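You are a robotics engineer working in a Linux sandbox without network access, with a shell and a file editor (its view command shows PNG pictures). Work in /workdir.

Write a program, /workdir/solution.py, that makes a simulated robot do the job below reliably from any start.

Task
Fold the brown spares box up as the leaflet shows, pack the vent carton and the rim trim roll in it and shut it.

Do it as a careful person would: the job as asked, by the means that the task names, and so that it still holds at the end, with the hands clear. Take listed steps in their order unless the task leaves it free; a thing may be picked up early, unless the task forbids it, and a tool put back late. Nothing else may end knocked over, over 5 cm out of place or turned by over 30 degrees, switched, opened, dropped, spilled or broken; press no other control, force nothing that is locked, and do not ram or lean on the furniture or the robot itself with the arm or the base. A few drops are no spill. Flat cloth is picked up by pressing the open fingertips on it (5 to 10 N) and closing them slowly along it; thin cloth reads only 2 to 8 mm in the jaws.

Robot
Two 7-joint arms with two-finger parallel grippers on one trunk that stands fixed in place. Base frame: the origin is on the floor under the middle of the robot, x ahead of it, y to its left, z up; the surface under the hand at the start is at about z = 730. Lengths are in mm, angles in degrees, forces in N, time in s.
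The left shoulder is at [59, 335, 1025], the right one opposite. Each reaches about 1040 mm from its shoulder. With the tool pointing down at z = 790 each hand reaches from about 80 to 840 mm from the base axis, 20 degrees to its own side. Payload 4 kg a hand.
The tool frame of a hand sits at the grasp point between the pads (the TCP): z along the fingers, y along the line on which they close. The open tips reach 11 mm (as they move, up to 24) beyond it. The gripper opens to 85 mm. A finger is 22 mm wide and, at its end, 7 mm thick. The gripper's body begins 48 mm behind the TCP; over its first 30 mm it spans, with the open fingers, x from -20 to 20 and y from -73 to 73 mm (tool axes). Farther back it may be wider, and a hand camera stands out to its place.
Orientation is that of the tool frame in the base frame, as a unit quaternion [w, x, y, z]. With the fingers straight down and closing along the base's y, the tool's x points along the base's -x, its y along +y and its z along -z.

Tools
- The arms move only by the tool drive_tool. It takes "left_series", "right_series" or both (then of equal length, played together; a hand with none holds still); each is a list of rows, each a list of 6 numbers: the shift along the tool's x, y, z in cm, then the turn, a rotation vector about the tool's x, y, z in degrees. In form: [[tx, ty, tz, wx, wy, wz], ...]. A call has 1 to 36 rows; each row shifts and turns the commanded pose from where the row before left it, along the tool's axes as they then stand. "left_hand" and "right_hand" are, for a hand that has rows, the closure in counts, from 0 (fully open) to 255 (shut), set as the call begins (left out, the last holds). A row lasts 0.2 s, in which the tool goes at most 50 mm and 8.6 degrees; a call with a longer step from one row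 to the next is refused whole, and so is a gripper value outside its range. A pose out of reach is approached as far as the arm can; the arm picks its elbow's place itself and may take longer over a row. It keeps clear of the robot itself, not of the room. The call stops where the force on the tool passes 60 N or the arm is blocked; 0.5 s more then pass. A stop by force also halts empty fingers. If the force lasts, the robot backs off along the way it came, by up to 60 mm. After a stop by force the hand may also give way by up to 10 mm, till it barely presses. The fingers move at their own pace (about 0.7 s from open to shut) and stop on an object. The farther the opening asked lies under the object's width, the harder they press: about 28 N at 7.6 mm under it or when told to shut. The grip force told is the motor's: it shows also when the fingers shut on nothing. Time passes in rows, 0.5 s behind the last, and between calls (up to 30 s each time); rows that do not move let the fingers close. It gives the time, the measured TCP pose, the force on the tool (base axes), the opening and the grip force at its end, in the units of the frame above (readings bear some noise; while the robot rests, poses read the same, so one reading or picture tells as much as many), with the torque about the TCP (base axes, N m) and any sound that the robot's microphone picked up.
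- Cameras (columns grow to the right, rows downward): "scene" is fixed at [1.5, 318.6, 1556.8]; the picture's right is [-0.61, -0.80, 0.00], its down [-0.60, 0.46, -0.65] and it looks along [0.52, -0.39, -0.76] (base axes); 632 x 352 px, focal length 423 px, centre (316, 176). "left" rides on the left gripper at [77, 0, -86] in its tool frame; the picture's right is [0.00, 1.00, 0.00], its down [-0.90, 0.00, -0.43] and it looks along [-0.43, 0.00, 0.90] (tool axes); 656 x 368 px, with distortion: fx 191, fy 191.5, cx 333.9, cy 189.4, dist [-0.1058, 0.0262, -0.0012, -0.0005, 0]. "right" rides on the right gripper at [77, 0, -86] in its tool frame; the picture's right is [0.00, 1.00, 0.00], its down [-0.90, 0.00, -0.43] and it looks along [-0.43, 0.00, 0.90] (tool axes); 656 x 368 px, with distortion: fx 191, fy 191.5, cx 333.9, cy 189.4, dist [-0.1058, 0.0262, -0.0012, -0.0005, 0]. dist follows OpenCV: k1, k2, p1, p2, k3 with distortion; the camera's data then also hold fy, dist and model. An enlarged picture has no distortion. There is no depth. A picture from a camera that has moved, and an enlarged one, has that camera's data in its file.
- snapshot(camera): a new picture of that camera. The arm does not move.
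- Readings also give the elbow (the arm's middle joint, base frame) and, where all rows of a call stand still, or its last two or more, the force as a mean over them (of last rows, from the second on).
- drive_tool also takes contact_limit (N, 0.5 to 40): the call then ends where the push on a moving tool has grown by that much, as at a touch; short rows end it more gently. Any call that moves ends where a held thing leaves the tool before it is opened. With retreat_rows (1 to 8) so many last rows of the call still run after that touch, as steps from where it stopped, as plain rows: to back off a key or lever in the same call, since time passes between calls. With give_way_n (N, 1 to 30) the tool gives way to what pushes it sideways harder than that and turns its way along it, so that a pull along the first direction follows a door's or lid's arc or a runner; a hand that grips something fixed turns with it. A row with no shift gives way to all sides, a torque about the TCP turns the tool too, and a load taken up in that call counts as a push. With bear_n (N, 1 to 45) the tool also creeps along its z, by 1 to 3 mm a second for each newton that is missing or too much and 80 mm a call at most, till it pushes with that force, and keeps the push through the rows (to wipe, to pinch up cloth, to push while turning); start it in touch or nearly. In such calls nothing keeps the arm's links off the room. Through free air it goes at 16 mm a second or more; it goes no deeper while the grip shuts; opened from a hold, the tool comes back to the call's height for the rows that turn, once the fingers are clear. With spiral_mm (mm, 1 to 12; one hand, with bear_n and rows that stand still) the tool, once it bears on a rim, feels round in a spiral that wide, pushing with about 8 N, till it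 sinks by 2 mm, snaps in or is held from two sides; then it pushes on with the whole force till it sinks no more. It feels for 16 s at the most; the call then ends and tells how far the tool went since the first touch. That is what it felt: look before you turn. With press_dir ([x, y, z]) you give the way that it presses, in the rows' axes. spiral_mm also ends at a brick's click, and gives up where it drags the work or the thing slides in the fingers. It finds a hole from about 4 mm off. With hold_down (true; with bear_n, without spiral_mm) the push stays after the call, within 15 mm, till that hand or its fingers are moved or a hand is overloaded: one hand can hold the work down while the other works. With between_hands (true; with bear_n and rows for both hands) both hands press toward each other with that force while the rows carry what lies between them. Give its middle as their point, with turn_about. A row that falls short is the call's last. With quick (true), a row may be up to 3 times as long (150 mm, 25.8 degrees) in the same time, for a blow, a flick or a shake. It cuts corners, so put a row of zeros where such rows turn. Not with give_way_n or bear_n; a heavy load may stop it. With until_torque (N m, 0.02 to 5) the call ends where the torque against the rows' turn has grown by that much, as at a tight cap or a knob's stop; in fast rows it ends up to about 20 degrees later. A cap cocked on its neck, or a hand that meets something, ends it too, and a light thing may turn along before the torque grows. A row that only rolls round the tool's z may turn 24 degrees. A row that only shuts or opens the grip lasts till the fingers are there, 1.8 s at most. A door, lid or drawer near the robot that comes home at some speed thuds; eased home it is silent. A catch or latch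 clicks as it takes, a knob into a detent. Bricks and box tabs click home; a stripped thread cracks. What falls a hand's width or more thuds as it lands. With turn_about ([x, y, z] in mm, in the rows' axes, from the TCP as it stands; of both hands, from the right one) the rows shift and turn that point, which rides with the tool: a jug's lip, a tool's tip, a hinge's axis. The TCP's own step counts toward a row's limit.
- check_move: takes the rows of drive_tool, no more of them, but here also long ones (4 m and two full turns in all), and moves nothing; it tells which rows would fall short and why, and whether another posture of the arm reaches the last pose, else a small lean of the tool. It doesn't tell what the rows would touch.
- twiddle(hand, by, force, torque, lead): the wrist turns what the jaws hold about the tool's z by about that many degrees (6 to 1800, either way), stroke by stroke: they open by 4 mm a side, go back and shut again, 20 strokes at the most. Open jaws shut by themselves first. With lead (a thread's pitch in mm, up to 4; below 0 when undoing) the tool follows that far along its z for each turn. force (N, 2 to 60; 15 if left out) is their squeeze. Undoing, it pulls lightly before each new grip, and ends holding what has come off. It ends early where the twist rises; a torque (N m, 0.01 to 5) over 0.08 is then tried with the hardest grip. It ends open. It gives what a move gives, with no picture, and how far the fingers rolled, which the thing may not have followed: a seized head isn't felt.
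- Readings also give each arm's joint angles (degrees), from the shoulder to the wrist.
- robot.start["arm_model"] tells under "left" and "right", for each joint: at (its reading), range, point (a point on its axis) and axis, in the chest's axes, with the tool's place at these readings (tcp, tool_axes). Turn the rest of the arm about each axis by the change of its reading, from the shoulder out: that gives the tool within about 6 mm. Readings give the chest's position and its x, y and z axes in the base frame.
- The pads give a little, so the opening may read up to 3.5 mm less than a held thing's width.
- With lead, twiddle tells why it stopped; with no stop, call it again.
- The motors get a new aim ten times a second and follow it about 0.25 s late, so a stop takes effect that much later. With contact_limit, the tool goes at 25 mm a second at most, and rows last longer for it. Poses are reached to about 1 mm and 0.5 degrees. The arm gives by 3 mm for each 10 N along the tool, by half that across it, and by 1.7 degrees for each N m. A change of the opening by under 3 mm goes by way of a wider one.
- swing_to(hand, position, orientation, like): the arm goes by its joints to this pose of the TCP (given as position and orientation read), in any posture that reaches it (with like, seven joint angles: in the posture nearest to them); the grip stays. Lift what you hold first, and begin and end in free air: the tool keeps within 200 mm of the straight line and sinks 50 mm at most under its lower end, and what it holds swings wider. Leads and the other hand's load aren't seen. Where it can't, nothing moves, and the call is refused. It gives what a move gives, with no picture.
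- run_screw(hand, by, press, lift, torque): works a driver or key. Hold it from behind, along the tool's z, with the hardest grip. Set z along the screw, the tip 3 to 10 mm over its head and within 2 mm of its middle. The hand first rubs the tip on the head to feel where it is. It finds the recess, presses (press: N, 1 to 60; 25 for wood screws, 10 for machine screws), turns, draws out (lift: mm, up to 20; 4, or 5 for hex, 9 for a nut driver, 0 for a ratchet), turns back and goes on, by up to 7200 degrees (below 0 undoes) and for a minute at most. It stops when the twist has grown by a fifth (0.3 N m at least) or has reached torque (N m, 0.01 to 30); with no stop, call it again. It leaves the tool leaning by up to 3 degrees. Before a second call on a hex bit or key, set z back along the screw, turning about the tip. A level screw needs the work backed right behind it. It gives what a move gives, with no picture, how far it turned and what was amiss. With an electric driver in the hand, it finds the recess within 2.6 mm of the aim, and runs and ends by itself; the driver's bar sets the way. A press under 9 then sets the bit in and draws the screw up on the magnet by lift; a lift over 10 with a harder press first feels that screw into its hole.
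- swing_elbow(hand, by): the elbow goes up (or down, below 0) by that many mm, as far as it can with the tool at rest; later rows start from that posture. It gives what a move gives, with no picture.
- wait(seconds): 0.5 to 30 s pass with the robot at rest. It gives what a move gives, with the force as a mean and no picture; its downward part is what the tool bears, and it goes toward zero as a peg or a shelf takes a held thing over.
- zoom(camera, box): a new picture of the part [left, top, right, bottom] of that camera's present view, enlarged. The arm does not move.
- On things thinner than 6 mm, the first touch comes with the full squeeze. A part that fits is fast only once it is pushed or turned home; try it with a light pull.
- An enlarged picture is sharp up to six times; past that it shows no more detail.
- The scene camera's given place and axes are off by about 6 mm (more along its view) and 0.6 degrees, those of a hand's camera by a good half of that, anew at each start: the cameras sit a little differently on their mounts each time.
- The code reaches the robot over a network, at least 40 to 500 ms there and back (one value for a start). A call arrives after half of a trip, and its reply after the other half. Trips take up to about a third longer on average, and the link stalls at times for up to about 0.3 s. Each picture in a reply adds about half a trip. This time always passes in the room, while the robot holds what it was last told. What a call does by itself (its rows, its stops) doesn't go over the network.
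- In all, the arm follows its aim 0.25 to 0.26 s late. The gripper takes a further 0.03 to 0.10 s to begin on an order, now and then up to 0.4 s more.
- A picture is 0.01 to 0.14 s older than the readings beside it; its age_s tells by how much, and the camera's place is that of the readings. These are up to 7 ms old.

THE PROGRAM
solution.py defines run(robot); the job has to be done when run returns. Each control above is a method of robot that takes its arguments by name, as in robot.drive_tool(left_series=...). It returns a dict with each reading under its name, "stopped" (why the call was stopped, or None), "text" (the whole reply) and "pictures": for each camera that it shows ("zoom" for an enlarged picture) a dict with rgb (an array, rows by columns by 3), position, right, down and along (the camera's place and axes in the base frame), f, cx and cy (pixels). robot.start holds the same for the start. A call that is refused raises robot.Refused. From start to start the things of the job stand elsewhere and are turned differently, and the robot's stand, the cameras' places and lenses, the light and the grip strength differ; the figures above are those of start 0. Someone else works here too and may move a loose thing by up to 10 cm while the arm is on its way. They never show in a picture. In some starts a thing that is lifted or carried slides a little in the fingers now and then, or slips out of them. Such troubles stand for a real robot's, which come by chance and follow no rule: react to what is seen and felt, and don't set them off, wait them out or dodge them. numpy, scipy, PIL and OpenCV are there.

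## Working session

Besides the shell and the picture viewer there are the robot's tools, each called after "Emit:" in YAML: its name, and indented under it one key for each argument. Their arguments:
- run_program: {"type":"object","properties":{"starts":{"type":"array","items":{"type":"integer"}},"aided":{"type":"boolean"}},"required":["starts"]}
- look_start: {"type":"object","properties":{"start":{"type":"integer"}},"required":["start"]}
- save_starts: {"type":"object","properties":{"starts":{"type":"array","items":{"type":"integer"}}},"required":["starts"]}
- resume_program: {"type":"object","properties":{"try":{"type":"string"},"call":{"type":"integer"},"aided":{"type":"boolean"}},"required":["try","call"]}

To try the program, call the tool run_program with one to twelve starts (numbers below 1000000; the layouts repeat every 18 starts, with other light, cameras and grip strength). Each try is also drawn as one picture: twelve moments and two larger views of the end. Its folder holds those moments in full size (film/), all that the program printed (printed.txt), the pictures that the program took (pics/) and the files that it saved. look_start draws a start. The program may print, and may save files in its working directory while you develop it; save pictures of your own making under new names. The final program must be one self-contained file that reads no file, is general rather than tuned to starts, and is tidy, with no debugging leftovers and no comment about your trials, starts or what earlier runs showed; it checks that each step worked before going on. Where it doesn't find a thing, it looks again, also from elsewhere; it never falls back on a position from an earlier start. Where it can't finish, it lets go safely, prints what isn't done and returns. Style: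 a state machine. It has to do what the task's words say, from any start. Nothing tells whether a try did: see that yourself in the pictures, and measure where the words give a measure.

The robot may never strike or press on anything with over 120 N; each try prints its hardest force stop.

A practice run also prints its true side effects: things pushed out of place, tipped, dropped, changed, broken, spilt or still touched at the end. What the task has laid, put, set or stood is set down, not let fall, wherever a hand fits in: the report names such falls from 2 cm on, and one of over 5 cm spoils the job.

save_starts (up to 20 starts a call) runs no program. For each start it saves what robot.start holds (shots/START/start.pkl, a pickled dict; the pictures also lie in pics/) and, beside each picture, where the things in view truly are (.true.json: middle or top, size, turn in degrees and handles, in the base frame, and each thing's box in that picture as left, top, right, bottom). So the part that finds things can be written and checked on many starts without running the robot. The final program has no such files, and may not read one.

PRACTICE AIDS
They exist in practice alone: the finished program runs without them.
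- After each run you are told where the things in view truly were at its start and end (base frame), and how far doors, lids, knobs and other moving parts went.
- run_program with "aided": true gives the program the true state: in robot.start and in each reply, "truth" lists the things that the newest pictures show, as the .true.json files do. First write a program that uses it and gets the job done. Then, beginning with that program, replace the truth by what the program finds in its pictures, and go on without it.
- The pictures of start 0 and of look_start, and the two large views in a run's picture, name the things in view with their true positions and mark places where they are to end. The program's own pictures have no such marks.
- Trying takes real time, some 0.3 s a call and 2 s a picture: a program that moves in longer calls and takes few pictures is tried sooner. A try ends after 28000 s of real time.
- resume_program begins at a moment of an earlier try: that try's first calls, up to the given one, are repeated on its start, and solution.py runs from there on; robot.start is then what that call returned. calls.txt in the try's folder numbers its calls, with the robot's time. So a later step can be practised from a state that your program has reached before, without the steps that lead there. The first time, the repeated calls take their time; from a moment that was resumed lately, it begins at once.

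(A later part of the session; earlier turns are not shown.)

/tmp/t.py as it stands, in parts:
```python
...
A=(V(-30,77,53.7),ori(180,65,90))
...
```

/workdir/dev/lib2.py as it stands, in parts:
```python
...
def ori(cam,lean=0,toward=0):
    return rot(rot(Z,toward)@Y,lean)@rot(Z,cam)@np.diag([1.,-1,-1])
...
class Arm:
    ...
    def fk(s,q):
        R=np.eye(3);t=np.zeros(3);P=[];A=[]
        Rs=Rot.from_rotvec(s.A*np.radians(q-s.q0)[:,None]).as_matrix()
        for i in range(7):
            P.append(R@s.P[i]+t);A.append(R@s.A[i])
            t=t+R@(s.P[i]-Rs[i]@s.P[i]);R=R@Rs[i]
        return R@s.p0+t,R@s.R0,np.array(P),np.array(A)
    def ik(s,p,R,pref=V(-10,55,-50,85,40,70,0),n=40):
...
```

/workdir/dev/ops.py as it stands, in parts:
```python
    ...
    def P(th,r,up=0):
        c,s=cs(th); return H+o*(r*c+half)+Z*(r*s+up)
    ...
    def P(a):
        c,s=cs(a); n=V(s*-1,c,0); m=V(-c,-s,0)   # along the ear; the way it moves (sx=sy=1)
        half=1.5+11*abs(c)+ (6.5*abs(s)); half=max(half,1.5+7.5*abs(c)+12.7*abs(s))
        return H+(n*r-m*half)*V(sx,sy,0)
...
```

View /workdir/start0/pics/000_scene.png

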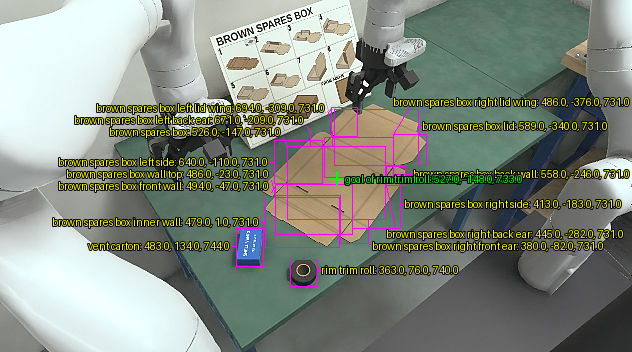

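View /workdir/m1.png

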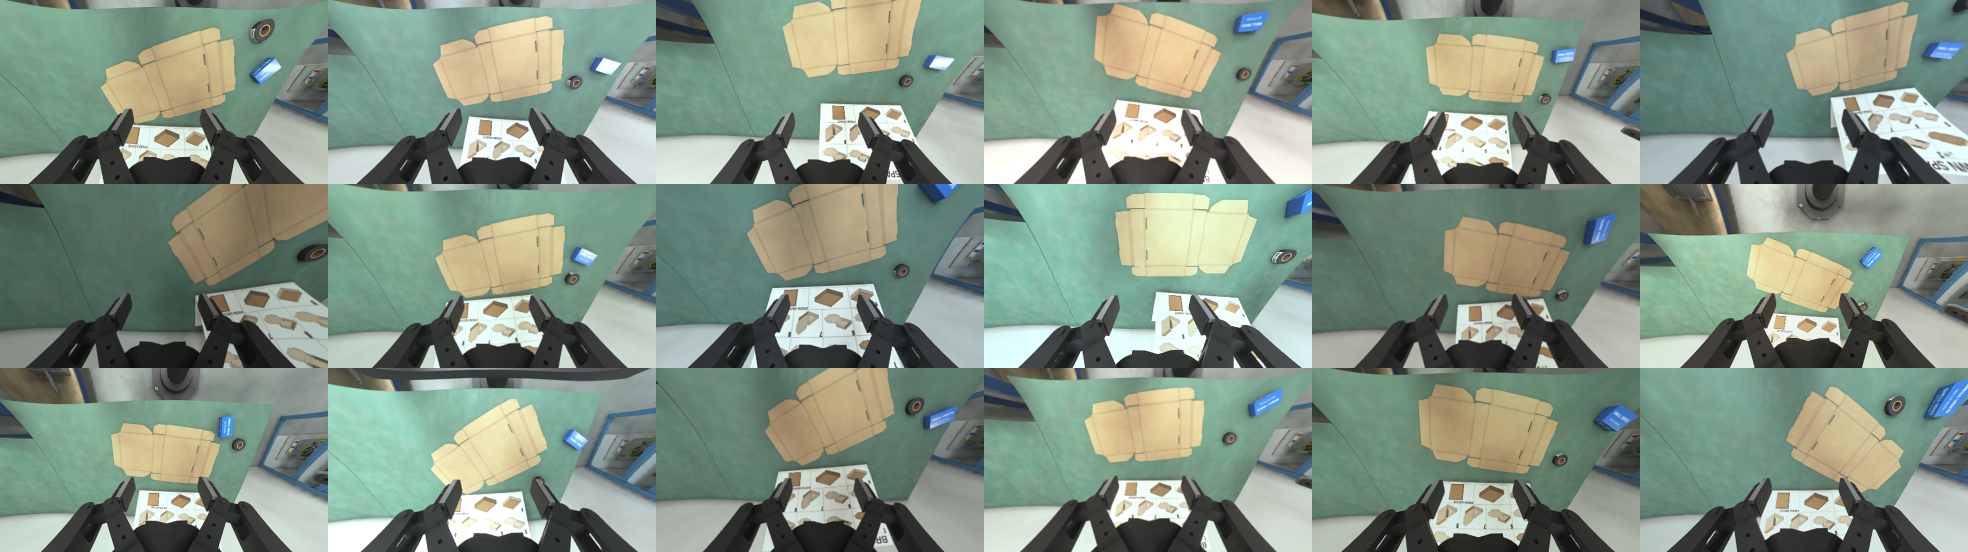

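View /workdir/m2.png

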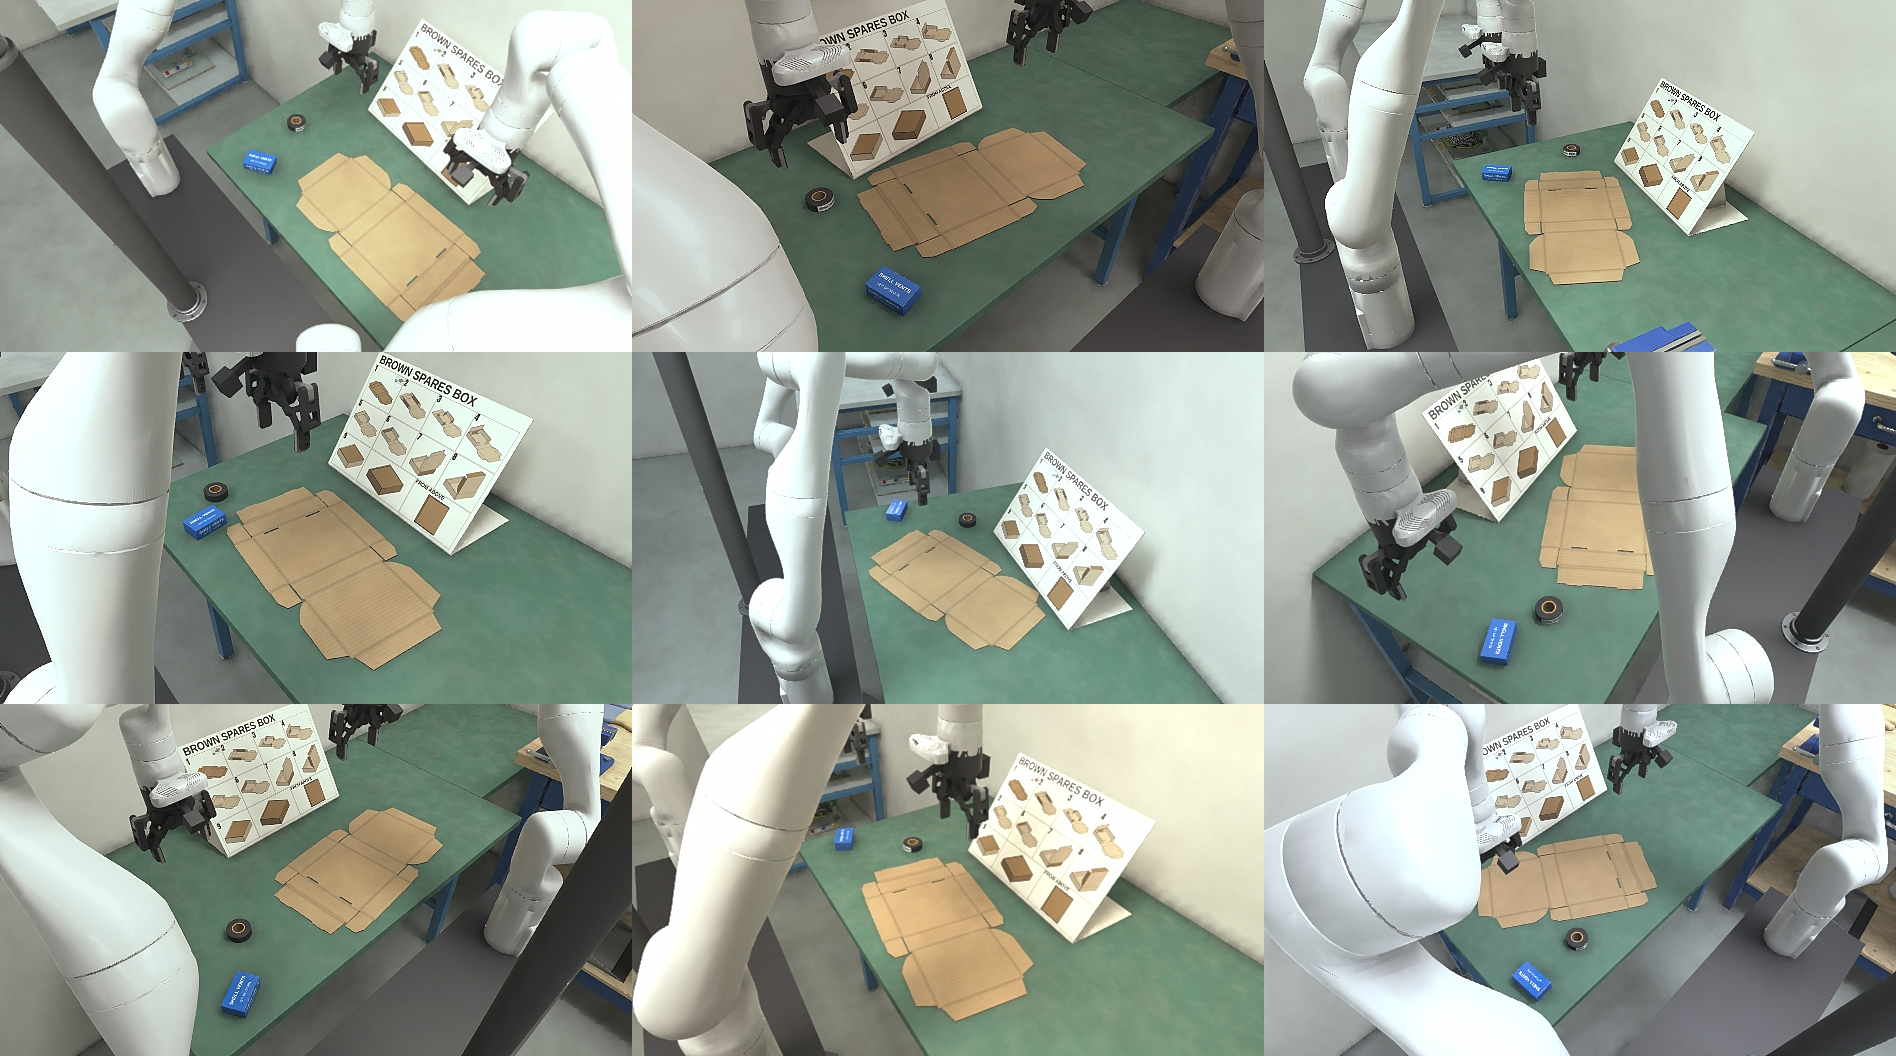

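```bash
cd /workdir; ls runs/030_start4 runs/030_start4/pics | head -30; cat runs/030_start4/log.txt | cut -c1-220 | head -30; python3 - <<'E'
import pickle,numpy as np
s=pickle.load(open('shots/0/start.pkl','rb'))
print(s.keys()); print(s['arm_model']['left']['range'], s['arm_model']['right']['range']); print(s['arm_model']['left'].keys())
for k,v in s['pictures']['left'].items():
    if k!='rgb': print(k,type(v),v)
for i in range(18):
    s=pickle.load(open(f'shots/{i}/start.pkl','rb')); p=s['pictures']['left']
    print(i,p['rgb'].shape,p['f'],p['fy'],p['cx'],p['cy'],p['dist'],s['left_joint angles'],s['right_joint angles'])
E
cat shots/0/pics/000_right.true.json | head -c 1500
```

```text
runs/030_start4:
calls.txt
film
film.png
log.txt
pics
printed.txt
solution.py

runs/030_start4/pics:
255_scene.json
255_scene.png
256_left.json
256_left.png
257_right.json
257_right.png
279_scene.json
279_scene.png
280_zoom.json
280_zoom.png
291_zoom.json
291_zoom.png
READY 6 [-51.3, 102.1, -72.3, 104.1, 8.8, 39.1, 104.6]
[8] t=498/26 hold l tip [-18.3  73.   59. ] err [-3.4 -3.1 15.3] F [-1.2 -5.2 38.9] w 0.1 NS=89 FS=89 NFE=90? NBE=87 FBE=87 FW=90 WT=86 IW=94 BW=42 NW=102 FWg=101 FL=50 box [0. 0. 1.] 0.2 0
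[10] t=504/36 sweep r tip [   8.8 -118.9  181. ] err [-1.3 -0.9 -0. ] F [ 0.1 -0.8  0. ] w 0.0 NS=89 FS=89 NFE=90? NBE=89 FBE=89 FW=89 WT=86 IW=94 BW=79 LID=5 NW=102 FWg=101 FL=50 box [0. 0. 2.] 0.2 0
[11] t=507/42 sweep r tip [  9.6   2.6 142.2] err [-0.4  0.8 -0.6] F [-0.2 -0.5  0.7] w 0.0 NS=89 FS=89 NFE=90? NBE=90 FBE=90 FW=90 WT=86 IW=94 BW=91 LID=45 NW=102 FWg=101 FL=50 box [0. 0. 2.] 0.2 0
[12] t=508/44 sweep 145 r tip [  8.8  16.9 123.8] err [-1.1 -0.3 -1.2] F [0.3 0.  0. ] w 0.0 NS=89 FS=89 NFE=90? NBE=90 FBE=90 FW=89 WT=86 IW=94 BW=90 LID=55 NW=102 FWg=101 FL=50 box [0. 0. 2.] 0.2 0
[13] t=509/46 sweep 149 r tip [  9.3  21.8 116.7] err [-0.7 -0.5 -0.4] F [ 0.  -1.  -0.3] w 0.0 NS=89 FS=89 NFE=90? NBE=90 FBE=90 FW=89 WT=86 IW=93 BW=91 LID=58 NW=102 FWg=101 FL=50 box [0. 0. 2.] 0.2 0
SWEPT 13
[14] t=511/51 corner r tip [ 17.5  60.5 128.4] err [-0.5 -0.7 -0.3] F [ 1.1 -0.3  1.1] w 0.0 NS=89 FS=89 NFE=90? NBE=90 FBE=90 FW=89 WT=86 IW=93 BW=90 LID=58 NW=101 FWg=101 FL=50 box [0. 0. 2.] 0.2 0
[15] t=513/55 on flap r tip [ 18.5  79.1 121.6] err [ 0.5 -1.   0.5] F [-0.9  0.5  1.2] w 0.0 NS=89 FS=89 NFE=90? NBE=90 FBE=90 FW=89 WT=86 IW=93 BW=90 LID=58 NW=101 FWg=101 FL=50 box [0. 0. 1.] 0.2 0
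[16] t=514/57 tuck 30 60 r tip [ 18.6  74.4 114.1] err [ 0.6 -0.3  1. ] F [-1.1  2.2  2.6] w 0.0 NS=89 FS=89 NFE=90? NBE=89 FBE=89 FW=89 WT=86 IW=93 BW=83 LID=67 NW=101 FWg=101 FL=59 box [0. 0. 1.] 0.2 0
[17] t=516/58 tuck 29 75 r tip [ 18.7  72.8 106.8] err [0.5 1.4 1.4] F [-1.6  3.1  1.7] w 0.0 NS=89 FS=89 NFE=90? NBE=89 FBE=89 FW=89 WT=86 IW=93 BW=83 LID=68 NW=101 FWg=101 FL=74 box [0. 0. 1.] 0.2 0
[18] t=517/60 tuck 28 88 r tip [ 18.3  68.2 101.1] err [0.1 0.4 1.8] F [-0.2  3.7  1.6] w 0.0 NS=89 FS=89 NFE=90? NBE=89 FBE=89 FW=89 WT=86 IW=93 BW=84 LID=69 NW=101 FWg=101 FL=93 box [0. 0. 1.] 0.2 0
[19] t=518/63 tuck 26 98 r tip [18.6 68.  94.8] err [0.2 2.4 2.6] F [-0.9  5.7  3.2] w 0.0 NS=89 FS=89 NFE=90? NBE=89 FBE=89 FW=89 WT=86 IW=93 BW=84 LID=70 NW=101 FWg=101 FL=101 box [0. 0. 1.] 0.2 0
[20] t=519/65 tuck 22 100 r tip [18.5 70.8 83.4] err [0.1 2.4 1.8] F [0.4 4.8 2.1] w 0.0 NS=89 FS=89 NFE=90? NBE=89 FBE=89 FW=89 WT=86 IW=93 BW=85 LID=74 NW=101 FWg=101 FL=104 box [0. 0. 1.] 0.2 0
[21] t=520/67 tuck 17 100 r tip [18.6 73.8 69.7] err [0.3 1.9 1.1] F [-0.3  5.5  2. ] w 0.0 NS=89 FS=89 NFE=90? NBE=89 FBE=89 FW=89 WT=86 IW=93 BW=86 LID=78 NW=101 FWg=100 FL=106 box [0. 0. 1.] 0.2 0
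[22] t=522/70 tuck 13 99 r tip [18.5 76.8 59.6] err [0.  3.2 1.6] F [-0.9  7.2  1.2] w 0.0 NS=89 FS=89 NFE=90? NBE=89 FBE=89 FW=89 WT=86 IW=93 BW=86 LID=82 NW=100 FWg=100 FL=102 box [0. 0. 1.] 0.2 0
[23] t=523/73 tuck 10 97 r tip [18.8 78.5 51.9] err [0.4 2.7 1.8] F [0.3 6.7 1.4] w 0.0 NS=89 FS=89 NFE=90? NBE=89 FBE=89 FW=89 WT=86 IW=93 BW=86 LID=84 NW=100 FWg=100 FL=99 box [0. 0. 1.] 0.2 0
TUCKED 23
[26] t=526/79 off r tip [19.1 84.  91.4] err [ 0.3 -0.5 -0.5] F [ 0.4  0.  -0.5] w 0.0 NS=89 FS=89 NFE=90? NBE=89 FBE=89 FW=89 WT=86 IW=93 BW=86 LID=81 NW=100 FWg=100 FL=90 box [0. 0. 2.] 0.2 0
[27] t=528/82 left off r tip [19.2 84.  90.9] err [ 0.4 -0.5 -1. ] F [ 0.  -0.2  0.8] w 0.0 NS=89 FS=89 NFE=90? NBE=89 FBE=89 FW=89 WT=86 IW=93 BW=86 LID=81 NW=100 FWg=100 FL=90 box [0. 0. 1.] 0.2 0
[29] t=532/85 press 65 r tip [-0.3 44.6 65.9] err [-0.3 -0.4  0.9] F [0.  0.9 0.8] w 0.0 NS=89 FS=89 NFE=90? NBE=89 FBE=89 FW=89 WT=86 IW=93 BW=87 LID=86 NW=100 FWg=100 FL=90 box [0. 0. 1.] 0.2 0
[30] t=533/86 press 58 r tip [-0.3 45.  57.8] err [-0.3 -0.  -0.2] F [-0.   1.2  0.8] w 0.0 NS=89 FS=89 NFE=90? NBE=89 FBE=89 FW=89 WT=86 IW=93 BW=87 LID=89 NW=100 FWg=100 FL=89 box [0. 0. 1.] 0.2 0
[31] t=534/88 press 52 r tip [-0.2 45.3 51.9] err [-0.2  0.3 -0.1] F [0.3 0.8 0.3] w 0.0 NS=89 FS=89 NFE=90? NBE=89 FBE=89 FW=89 WT=86 IW=93 BW=87 LID=92 NW=100 FWg=100 FL=88 box [0. 0. 1.] 0.2 0
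[32] t=535/89 press 48 r tip [-0.4 45.4 48.5] err [-0.4  0.4  0.5] F [-0.2  1.2  1.1] w 0.0 NS=89 FS=89 NFE=90? NBE=89 FBE=89 FW=89 WT=86 IW=93 BW=87 LID=93 NW=100 FWg=100 FL=87 box [0. 0. 1.] 0.2 0
[33] t=536/90 press 45 r tip [-0.4 45.5 45.9] err [-0.4  0.5  0.9] F [-0.9  0.8  1.9] w 0.0 NS=89 FS=89 NFE=90? NBE=90 FBE=90 FW=89 WT=86 IW=93 BW=87 LID=94 NW=100 FWg=100 FL=86 box [0. 0. 1.] 0.2 0
[34] t=538/93 free r tip [  1.1  44.8 120.8] err [ 1.2 -0.3  0.8] F [ 0.2 -0.1 -0.2] w 0.0 NS=89 FS=89 NFE=90? NBE=90 FBE=90 FW=89 WT=86 IW=93 BW=87 LID=94 NW=100 FWg=100 FL=86 box [0. 0. 1.] 0.2 0
[35] t=549/101 free r tip [  1.1  44.8 120.3] err [ 1.1 -0.2  0.3] F [-0.   0.  -0.1] w 0.0 NS=89 FS=89 NFE=90? NBE=90 FBE=90 FW=89 WT=86 IW=93 BW=87 LID=94 NW=100 FWg=100 FL=86 box [0. 0. 1.] 0.2 0
dict_keys(['stopped', 'text', 'time_s', 'left_position', 'left_orientation', 'left_force', 'left_ft_torque', 'left_gripper_width', 'left_grasp_force', 'left_joint angles', 'left_elbow', 'right_position', 'right_orientation', 'right_force', 'right_ft_torque', 'right_gripper_width', 'right_grasp_force', 'right_joint angles', 'right_elbow', 'chest position', 'chest axes', 'pictures', 'arm_model'])
[[-175.0, 175.0], [-126.0, 126.0], [-175.0, 175.0], [2.0, 145.0], [-175.0, 175.0], [-117.0, 117.0], [-175.0, 175.0]] [[-175.0, 175.0], [-126.0, 126.0], [-175.0, 175.0], [2.0, 145.0], [-175.0, 175.0], [-117.0, 117.0], [-175.0, 175.0]]
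dict_keys(['at', 'range', 'point', 'axis', 'slides', 'tcp', 'tool_axes'])
position <class 'numpy.ndarray'> [ 436.7  176.2 1100.1]
right <class 'numpy.ndarray'> [-6.e-04  1.e+00 -3.e-04]
down <class 'numpy.ndarray'> [9.024e-01 7.000e-04 4.308e-01]
along <class 'numpy.ndarray'> [ 4.308e-01  1.000e-04 -9.024e-01]
f <class 'float'> 191.0
cx <class 'float'> 333.9
cy <class 'float'> 189.4
fy <class 'float'> 191.5
dist <class 'numpy.ndarray'> [-0.1058  0.0262 -0.0012 -0.0005  0.    ]
model <class 'str'> radial
age_s <class 'float'> 0.028
0 (368, 656, 3) 191.0 191.5 333.9 189.4 [-0.1058  0.0262 -0.0012 -0.0005  0.    ] [-7.4, 30.9, -43.5, 79.6, 21.3, 77.8, 143.5] [-16.5, 31.2, -48.7, 89.4, 24.4, 70.5, 143.6]
1 (368, 656, 3) 191.0 191.5 333.9 189.4 [-0.1058  0.0262 -0.0012 -0.0005  0.    ] [31.5, 31.1, 51.5, 88.3, -25.0, 72.8, -156.5] [-9.6, 31.0, -46.2, 79.9, 22.3, 78.4, 143.1]
2 (368, 656, 3) 191.0 191.5 333.9 189.4 [-0.1058  0.0262 -0.0012 -0.0005  0.    ] [16.5, 35.2, -24.9, 57.2, 14.0, 90.2, 142.8] [32.6, 23.1, 65.9, 89.3, -21.2, 81.4, -145.2]
3 (368, 656, 3) 191.0 191.5 333.9 189.4 [-0.1058  0.0262 -0.0012 -0.0005  0.    ] [-35.0, 26.8, -64.5, 88.6, 24.4, 80.0, 148.6] [0.0, 21.0, -39.0, 85.4, 13.3, 78.2, 140.2]
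4 (368, 656, 3) 191.0 191.5 333.9 189.4 [-0.1058  0.0262 -0.0012 -0.0005  0.    ] [37.5, 35.3, 61.2, 83.1, -30.9, 79.7, -155.3] [13.2, 21.6, -25.7, 79.0, 9.3, 81.4, 141.3]
5 (368, 656, 3) 191.0 191.5 333.9 189.4 [-0.1058  0.0262 -0.0012 -0.0005  0.    ] [9.1, 34.1, -30.2, 69.2, 16.6, 80.8, 142.3] [21.9, 25.8, 60.2, 84.9, -22.4, 82.1, -141.2]
6 (368, 656, 3) 191.0 191.5 333.9 189.4 [-0.1058  0.0262 -0.0012 -0.0005  0.    ] [14.9, 36.1, -29.2, 57.0, 16.6, 90.4, 140.8] [0.8, 35.5, 37.3, 77.1, -21.4, 74.4, -143.0]
7 (368, 656, 3) 191.0 191.5 333.9 189.4 [-0.1058  0.0262 -0.0012 -0.0005  0.    ] [-37.8, 47.6, -80.2, 81.2, 46.7, 88.8, 140.9] [-3.7, 31.4, -39.5, 79.1, 19.9, 76.4, 143.8]
8 (368, 656, 3) 191.0 191.5 333.9 189.4 [-0.1058  0.0262 -0.0012 -0.0005  0.    ] [-12.7, 28.0, -41.3, 88.6, 19.1, 70.7, 148.4] [-14.2, 32.4, -50.0, 85.6, 25.3, 73.8, 141.5]
9 (368, 656, 3) 191.0 191.5 333.9 189.4 [-0.1058  0.0262 -0.0012 -0.0005  0.    ] [7.5, 35.0, -29.7, 76.7, 17.3, 72.8, 142.1] [-39.1, 39.4, -82.5, 91.8, 39.3, 83.8, 133.7]
10 (368, 656, 3) 191.0 191.5 333.9 189.4 [-0.1058  0.0262 -0.0012 -0.0005  0.    ] [1.6, 33.4, -37.2, 75.0, 19.9, 78.0, 141.7] [37.0, 30.8, 60.7, 86.6, -27.1, 78.4, -154.3]
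11 (368, 656, 3) 191.0 191.5 333.9 189.4 [-0.1058  0.0262 -0.0012 -0.0005  0.    ] [-13.5, 27.5, -42.8, 86.4, 19.1, 73.6, 148.5] [1.1, 22.1, -39.4, 84.5, 14.1, 78.4, 138.8]
12 (368, 656, 3) 191.0 191.5 333.9 189.4 [-0.1058  0.0262 -0.0012 -0.0005  0.    ] [138.8, -49.1, 83.9, 94.5, 48.7, 91.7, 123.8] [15.1, 22.4, -24.4, 78.3, 9.2, 81.2, 140.7]
13 (368, 656, 3) 191.0 191.5 333.9 189.4 [-0.1058  0.0262 -0.0012 -0.0005  0.    ] [-43.2, 29.1, -74.7, 90.2, 28.3, 82.4, 146.5] [41.1, 19.8, -4.7, 87.4, 1.8, 72.8, 134.0]
14 (368, 656, 3) 191.0 191.5 333.9 189.4 [-0.1058  0.0262 -0.0012 -0.0005  0.    ] [36.9, 33.6, 71.5, 94.0, -32.7, 76.5, -140.2] [2.1, 33.4, -39.0, 70.5, 20.3, 82.8, 141.3]
15 (368, 656, 3) 191.0 191.5 333.9 189.4 [-0.1058  0.0262 -0.0012 -0.0005  0.    ] [5.0, 32.1, -29.3, 77.7, 15.7, 74.2, 145.1] [-36.4, 34.0, -77.9, 84.8, 33.2, 87.5, 139.4]
16 (368, 656, 3) 191.0 191.5 333.9 189.4 [-0.1058  0.0262 -0.0012 -0.0005  0.    ] [-27.2, 30.3, -59.7, 90.1, 26.9, 75.2, 143.8] [-10.3, 32.0, -47.4, 81.4, 23.7, 76.7, 141.9]
17 (368, 656, 3) 191.0 191.5 333.9 189.4 [-0.1058  0.0262 -0.0012 -0.0005  0.    ] [-0.7, 29.8, -34.5, 77.2, 16.8, 78.0, 146.3] [-23.7, 36.4, -56.1, 80.8, 30.2, 78.6, 147.0]
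{"time_s": 0.0, "things": [{"name": "brown spares box", "centre": [526.0, -147.0, 731.0], "size": [193.0, 163.0, 3.0], "yaw": -162.0, "tilt": 0, "foot_top_z": [730.0, 733.0], "box": [311, 90, 423, 217]}, {"name": "vent carton", "centre": [483.0, 134.0, 744.0], "size": [80.0, 48.0, 28.0], "yaw": -38.0, "tilt": 0, "foot_top_z": [730.0, 758.0], "box": [497, 114, 563, 170]}, {"name": "brown spares box inside", "top": [527.0, -148.0, 733.0], "size": [166.0, 126.0], "yaw": -162.0}, {"name": "rim trim roll", "centre": [363.0, 76.0, 740.0], "size": [56.0, 56.0, 20.0], "yaw": 39.0, "tilt": 0, "foot_top_z": [730.0, 750.0], "box": [498, 37, 551, 85]}, {"name": "brown spares box back wall", "centre": [558.0, -246.0, 731.0], "moves": "turns", "axis": [-0.95, -0.31, 0.0], "pivot": [551.0, -224.0, 731.0], "now": -0.0, "shut_open": [90.0, 0.0], "box": [285, 123, 343, 223]}, {"name": "brown spares box right back ear", "centre": [445.0, -282.0, 731.0], "handles": [[455.0, -299.0, 731.0]], "moves": "turns", "axis": [-0.95, -0.31, 0.0], "pivot": [436.0, -258.0, 731.0], "now": 0.0, "shut_open": [90.0, 0.0], "box": [275, 96, 312, 130]}, {"name": "brown spares box right side", "centre": [413.0, -183.0, 731.0], "moves": "turns", "axis": [-0.31, 0.95, 0.0], "pivot": [434.0, -176.0, 731.0], "now": 0.0, "shut_open": [90.0, 0.0], "box": [302, 60, 407, 123]}, {"name": "brown spares box lid", "centre": [589.0, -340.0, 731.0], "moves": "turns", "axis": [-0.95, -0.31, 0.0], "pivot": [565.0, -267.0, 731.0], 
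```

```bash
cd /workdir; cat > dev/col.py <<'E'
import pickle,json,numpy as np,sys
np.set_printoptions(precision=2,suppress=True,linewidth=220)
def proj(c,P):
    d=np.asarray(P,float)-c['position']; z=d@c['along']; x=d@c['right']/z; y=d@c['down']/z
    if 'dist' in c:
        k1,k2,p1,p2,k3=c['dist']; r2=x*x+y*y; g=1+k1*r2+k2*r2*r2+k3*r2**3
        x,y=x*g+2*p1*x*y+p2*(r2+2*x*x),y*g+p1*(r2+2*y*y)+2*p2*x*y
    return np.stack([x*c['f']+c['cx'],y*c.get('fy',c['f'])+c['cy']],-1)
def at(c,P):
    uv=np.round(proj(c,P)).astype(int); H,W=c['rgb'].shape[:2]; ok=(uv[:,0]>=0)&(uv[:,0]<W)&(uv[:,1]>=0)&(uv[:,1]<H)
    return c['rgb'][uv[ok,1],uv[ok,0]].astype(float)
def desc(v):
    if len(v)<5: return ' '*36
    m=np.median(v,0); s=v.sum(1)+15; a=(v[:,0]-v[:,1])/s; b=(v[:,1]-v[:,2])/s
    return '%3d %3d %3d rg%+.2f%+.2f gb%+.2f%+.2f'%(*m,*np.percentile(a,[10,90]),*np.percentile(b,[10,90]))
rng=np.random.default_rng(0)
for i in range(18):
    s=pickle.load(open(f'shots/{i}/start.pkl','rb'))
    T={}
    for cam in('scene','left','right'):
        T.update({t['name']:t for t in json.load(open(f'shots/{i}/pics/000_{cam}.true.json'))['things']})
    def pts(n,lo,hi,z):
        t=T[n]; a=np.radians(t['yaw']); R=np.array([[np.cos(a),-np.sin(a)],[np.sin(a),np.cos(a)]])
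        p=rng.uniform(lo,hi,(300,2))@R.T+t['centre'][:2]; return np.c_[p,np.full(300,z)]
    for cam in('left','right'):
        c=s['pictures'][cam]
        a=rng.uniform(0,6.28,200); ring=np.c_[T['rim trim roll']['centre'][0]+21*np.cos(a),T['rim trim roll']['centre'][1]+21*np.sin(a),np.full(200,750)]
        tb=at(c,np.c_[rng.uniform(380,560,400),rng.uniform(-600,250,400),np.full(400,730)]); tb=tb[(tb[:,1]>tb[:,0]*1.1)&(tb[:,1]>40)]
        print('%2d'%i,cam[0],'card',desc(at(c,pts('brown spares box',(-80,-70),(80,200),733))),'|tab',desc(tb),'|blue',desc(at(c,pts('vent carton',(-32,-17),(32,17),758))),'|roll',desc(at(c,ring))[:11])
E
python3 dev/col.py
```

```text
 0 l card 194 172 129 rg+0.04+0.05 gb+0.08+0.09 |tab 109 145 129 rg-0.10-0.08 gb-0.04+0.05 |blue  79 141 234 rg-0.15-0.08 gb-0.22-0.08 |roll  93  95  95
 0 r card 194 172 127 rg+0.04+0.05 gb+0.09+0.09 |tab 115 151 131 rg-0.10-0.08 gb+0.00+0.05 |blue 178 218 251 rg-0.10-0.03 gb-0.15+0.00 |roll  81  84  83
 1 l card 187 164 126 rg+0.04+0.05 gb+0.07+0.08 |tab 106 137 124 rg-0.09-0.08 gb+0.03+0.04 |blue  93 143 228 rg-0.13-0.06 gb-0.21-0.08 |roll  74  76  77
 1 r card 220 197 157 rg+0.03+0.05 gb+0.07+0.07 |tab 129 168 155 rg-0.09-0.08 gb+0.02+0.03 |blue 254 255 255 rg-0.04+0.00 gb-0.02+0.00 |roll  91  95  97
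 2 l card 199 189 143 rg+0.01+0.03 gb+0.08+0.09 |tab 101 140 123 rg-0.11-0.09 gb+0.03+0.05 |blue  90 150 237 rg-0.15-0.08 gb-0.21-0.08 |roll  70  77  76
 2 r card 225 207 156 rg+0.02+0.05 gb+0.08+0.09 |tab 115 151 132 rg-0.10-0.08 gb+0.04+0.05 |blue 249 255 255 rg-0.05+0.00 gb-0.03+0.00 |roll  77  77  77
 3 l card 203 183 144 rg+0.03+0.04 gb+0.07+0.07 |tab 106 139 127 rg-0.10-0.08 gb+0.03+0.04 |blue 125 172 250 rg-0.11-0.06 gb-0.20-0.04 |roll  75  77  78
 3 r card 237 203 154 rg+0.05+0.06 gb+0.08+0.08 |tab 132 163 143 rg-0.08-0.06 gb+0.04+0.05 |blue  83 144 239 rg-0.15-0.06 gb-0.22-0.07 |roll  91  87  85
 4 l card 178 164 122 rg+0.02+0.04 gb+0.09+0.09 |tab  97 131 113 rg-0.10-0.09 gb+0.05+0.05 |blue 140 183 231 rg-0.11-0.05 gb-0.17-0.03 |roll  65  69  67
 4 r card 217 195 145 rg+0.03+0.05 gb+0.08+0.09 |tab 134 173 149 rg-0.09-0.08 gb+0.05+0.05 |blue 157 200 252 rg-0.09-0.05 gb-0.13-0.04 |roll  82  85  78
 5 l card 158 139 112 rg+0.04+0.05 gb+0.06+0.07 |tab  86 116 109 rg-0.10-0.08 gb+0.01+0.02 |blue 102 142 218 rg-0.12-0.06 gb-0.22-0.09 |roll            
 5 r card 186 168 135 rg+0.03+0.04 gb+0.06+0.07 |tab 100 137 128 rg-0.10-0.08 gb-0.02+0.03 |blue 125 173 252 rg-0.11-0.07 gb-0.19-0.08 |roll  37  43  43
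 6 l card 166 141 108 rg+0.06+0.06 gb+0.07+0.08 |tab  98 125 112 rg-0.09-0.07 gb+0.03+0.04 |blue  61 114 199 rg-0.15-0.07 gb-0.23-0.11 |roll  68  68  67
 6 r card 133 115  88 rg+0.04+0.05 gb+0.08+0.08 |tab  81 105  93 rg-0.10-0.08 gb+0.04+0.05 |blue                                      |roll  48  52  50
 7 l card 215 184 133 rg+0.05+0.06 gb+0.09+0.10 |tab 126 160 137 rg-0.09-0.07 gb-0.06+0.06 |blue 103 161 247 rg-0.13-0.06 gb-0.19-0.04 |roll  85  83  80
 7 r card 206 188 140 rg+0.03+0.04 gb+0.08+0.09 |tab 124 166 144 rg-0.10-0.08 gb+0.04+0.05 |blue 161 212 254 rg-0.10-0.05 gb-0.13-0.01 |roll  80  82  79
 8 l card 160 141 114 rg+0.04+0.04 gb+0.06+0.07 |tab  90 120 111 rg-0.10-0.08 gb+0.02+0.03 |blue 199 228 253 rg-0.06-0.04 gb-0.12-0.02 |roll  61  68  69
 8 r card 163 148 120 rg+0.03+0.04 gb+0.06+0.07 |tab  94 128 119 rg-0.10-0.09 gb+0.02+0.03 |blue  56 116 215 rg-0.15-0.12 gb-0.25-0.20 |roll  64  68  72
 9 l card 225 215 161 rg+0.01+0.03 gb+0.08+0.09 |tab 123 160 135 rg-0.09-0.08 gb+0.05+0.06 |blue                                      |roll  88  88  82
 9 r card 233 243 194 rg-0.02-0.00 gb+0.07+0.08 |tab 127 178 160 rg-0.12-0.09 gb+0.04+0.04 |blue  72 161 253 rg-0.18-0.12 gb-0.20-0.15 |roll  84  90  92
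10 l card 163 133  97 rg+0.07+0.08 gb+0.09+0.09 |tab  91 113  95 rg-0.08-0.06 gb-0.07+0.06 |blue 105 135 190 rg-0.10-0.04 gb-0.17-0.06 |roll  53  51  47
10 r card 167 141 105 rg+0.06+0.06 gb+0.08+0.08 |tab  94 119 104 rg-0.08-0.07 gb+0.04+0.05 |blue  94 132 200 rg-0.12-0.06 gb-0.20-0.09 |roll  60  60  57
11 l card 202 194 143 rg+0.01+0.03 gb+0.09+0.09 |tab 115 157 135 rg-0.11-0.08 gb-0.02+0.06 |blue 116 171 232 rg-0.13-0.07 gb-0.15-0.05 |roll  75  81  75
11 r card 229 211 155 rg+0.02+0.04 gb+0.09+0.10 |tab 142 183 159 rg-0.09-0.07 gb+0.05+0.06 |blue  95 166 244 rg-0.16-0.08 gb-0.17-0.04 |roll  79  78  71
12 l card 178 160 118 rg+0.03+0.05 gb+0.09+0.09 |tab 101 131 114 rg-0.10-0.07 gb+0.04+0.05 |blue 159 194 228 rg-0.10-0.03 gb-0.15-0.00 |roll  68  71  68
12 r card 211 194 144 rg+0.03+0.04 gb+0.08+0.09 |tab 128 169 146 rg-0.10-0.08 gb+0.05+0.06 |blue  82 151 249 rg-0.16-0.08 gb-0.21-0.03 |roll 109 128 107
13 l card 231 215 166 rg+0.02+0.03 gb+0.08+0.08 |tab 131 175 155 rg-0.10-0.08 gb+0.04+0.05 |blue  99 167 252 rg-0.15-0.08 gb-0.19-0.05 |roll  84  89  85
13 r card 236 226 177 rg+0.01+0.02 gb+0.07+0.08 |tab 148 203 180 rg-0.11-0.09 gb+0.04+0.04 |blue 152 208 254 rg-0.13-0.05 gb-0.15-0.00 |roll  72  77  77
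14 l card 212 191 146 rg+0.03+0.05 gb+0.08+0.08 |tab 112 147 130 rg-0.09-0.08 gb+0.04+0.04 |blue 102 152 237 rg-0.12-0.06 gb-0.20-0.07 |roll  86  89  90
14 r card 182 160 122 rg+0.04+0.05 gb+0.08+0.08 |tab  97 126 111 rg-0.09-0.07 gb+0.04+0.05 |blue  96 136 207 rg-0.11-0.06 gb-0.19-0.08 |roll  89 104  90
15 l card 201 173 131 rg+0.04+0.06 gb+0.08+0.09 |tab 119 155 136 rg-0.09-0.07 gb+0.04+0.05 |blue  87 149 248 rg-0.14-0.07 gb-0.22-0.07 |roll  90  91  91
15 r card 217 192 143 rg+0.03+0.05 gb+0.08+0.09 |tab 124 165 142 rg-0.10-0.08 gb+0.05+0.05 |blue  91 155 249 rg-0.15-0.08 gb-0.20-0.06 |roll 112 127 112
16 l card 217 192 136 rg+0.03+0.05 gb+0.10+0.10 |tab 125 159 132 rg-0.09-0.07 gb+0.06+0.07 |blue  75 139 227 rg-0.16-0.07 gb-0.20-0.09 |roll  84  83  75
16 r card 179 161 116 rg+0.03+0.05 gb+0.09+0.10 |tab 106 137 115 rg-0.10-0.08 gb+0.06+0.06 |blue  80 127 196 rg-0.14-0.07 gb-0.20-0.07 |roll  64  65  61
17 l card 219 200 153 rg+0.03+0.04 gb+0.07+0.08 |tab 122 159 142 rg-0.09-0.08 gb+0.03+0.04 |blue  81 150 243 rg-0.15-0.08 gb-0.20-0.07 |roll 102 101 102
17 r card 204 186 144 rg+0.02+0.04 gb+0.07+0.08 |tab 116 152 138 rg-0.10-0.08 gb+0.03+0.04 |blue  83 145 237 rg-0.15-0.08 gb-0.21-0.07 |roll  82  85  85
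```

```bash
cd /workdir; mkdir -p dev/src; cat > dev/t1.py <<'E'
import sys,pickle; sys.path.insert(0,'dev')
import os; os.chdir('/tmp')
exec(open('/workdir/dev/lib2.py').read())
s=pickle.load(open('/workdir/shots/0/start.pkl','rb'))
for h,sg in(('left',1),('right',-1)):
    a=Arm(s,h)
    print(h,a.P[:3],a.A[:3])
    for p,R in(((477,200*sg,1144),ori(180)),((400,250*sg,1080),ori(180)),((490,150*sg,974),ori(180)),((490,0,774),ori(180)),((490,-200*sg,774),ori(180))):
        q,e=a.ik(np.array(p,float),R); print(p,q,e,a.fk(q)[2][3])
E
python3 dev/t1.py; cat runs/030_start4/calls.txt | sed -n '1,12p;250,270p' | cut -c1-200; grep -h "TEXT\|KEY\|STOP" runs/*/log.txt | cut -c1-260 | sort | uniq -c | sort -rn | head -20
```

```text
left [[  59.8  330.1  896.4]
 [  59.1  335.4 1024.8]
 [ 165.5  355.7 1205.3]] [[ 0.   0.  -1. ]
 [-0.1  1.   0. ]
 [ 0.5  0.1  0.9]]
(477, 200, 1144) [-16.9  26.6 -60.5  66.7  23.2  98.7 143. ] 1.4232773796941108e-13 [ 232.8  391.7 1403.5]
(400, 250, 1080) [-32.   10.4 -53.4  93.2   8.4  80.7 157.6] 3.6286919489324134e-13 [ 115.5  374.2 1439.6]
(490, 150, 974) [-12.2  37.6 -60.1  86.8  33.2  75.  128.6] 4.607726599272651e-13 [ 304.5  391.7 1361.6]
(490, 0, 774) [ 11.4  60.7 -50.9  84.1  51.2  60.3 105.9] 2.7761431804820625e-13 [ 418.6  266.1 1235.2]
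(490, -200, 774) [ 38.3  73.4 -46.8  41.8  45.8  77.  111.9] 4.018163875663436e-13 [ 379.9   87.1 1149.6]
right [[  60.  -329.9  896.4]
 [  58.5 -335.1 1024.8]
 [ 161.  -371.9 1204.8]] [[ 0.   0.   1. ]
 [ 0.3  1.   0. ]
 [-0.5  0.1 -0.9]]
(477, -200, 1144) [-17.   26.6 -60.5  66.7  23.2  98.7 143. ] 3.290533544626872e-13 [ 232.6 -391.7 1403.7]
(400, -250, 1080) [-32.   10.3 -53.3  93.3   8.3  80.6 157.8] 4.579369134125424e-13 [ 115.2 -373.7 1439.7]
(490, -150, 974) [-12.3  37.5 -60.1  86.8  33.2  74.9 128.6] 3.4936485128247984e-13 [ 304.5 -391.6 1361.8]
(490, 0, 774) [ 11.3  60.7 -50.9  84.1  51.2  60.2 105.9] 2.7306516172217204e-13 [ 418.8 -266.1 1235.4]
(490, 200, 774) [ 38.2  73.3 -46.8  42.   45.8  77.  111.8] 1.1604206699294667e-13 [ 380.3  -87.2 1150. ]
1 15.5 s swing_to
2 26.1 s swing_to
3 28.4 s drive_tool
4 30.5 s drive_tool
5 32.2 s drive_tool
6 34.0 s drive_tool
7 35.6 s drive_tool
8 37.2 s drive_tool
9 38.4 s drive_tool
10 41.8 s drive_tool
11 43.6 s drive_tool
12 44.6 s drive_tool
      4    KEY right joints allow a turn about the tool's z of [80.0, -350.0]
      3    KEY right joints allow a turn about the tool's z of [80.0, -340.0]
      3    KEY right joints allow a turn about the tool's z of [80.0, -330.0]
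      3    KEY right joints allow a turn about the tool's z of [70.0, -330.0]
      3    KEY left joints allow a turn about the tool's z of [80.0, -360.0]
      2    TEXT the right wrist leant on something, up to 14 N
      2    STOP stopped in row 10 (right hand): the force on the tool changed by as much as was asked; the commanded pose now lies on the row's line, as far along as the tool got
      1    TEXT the right wrist leant on something, up to 23 N
      1    TEXT the right wrist leant on something, up to 12 N
      1    TEXT the right wrist leant on something, up to 10 N
      1    TEXT the right forearm leant on something, up to 15 N
      1    TEXT the left upper arm leant on something, up to 16 N
      1    TEXT stops so far: 1, the hardest at 70 N
      1    TEXT right hand out of reach, approached as far as the arm can: row 10 (row 10: the arm would meet the other arm; short by 9.0 mm and 0.0 degrees)
      1    TEXT left hand out of reach, approached as far as the arm can: row 5 (row 5: the arm would meet the other arm; short by 18.0 mm and 5.0 degrees)
      1    TEXT heard: click, click
      1    STOP stopped in row 9 (right hand): the force on the tool changed by as much as was asked; the commanded pose now lies on the row's line, as far along as the tool got
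      1    STOP stopped in row 8 (right hand): the force on the tool changed by as much as was asked; the commanded pose now lies on the row's line, as far along as the tool got
      1    STOP stopped in row 4 (right hand): the force on the tool changed by as much as was asked; the commanded pose now lies on the row's line, as far along as the tool got
      1    STOP stopped in row 1 (right hand): the force on the tool passed its limit at 70 N (the readings are from after the stop); the commanded pose is now the measured one
```

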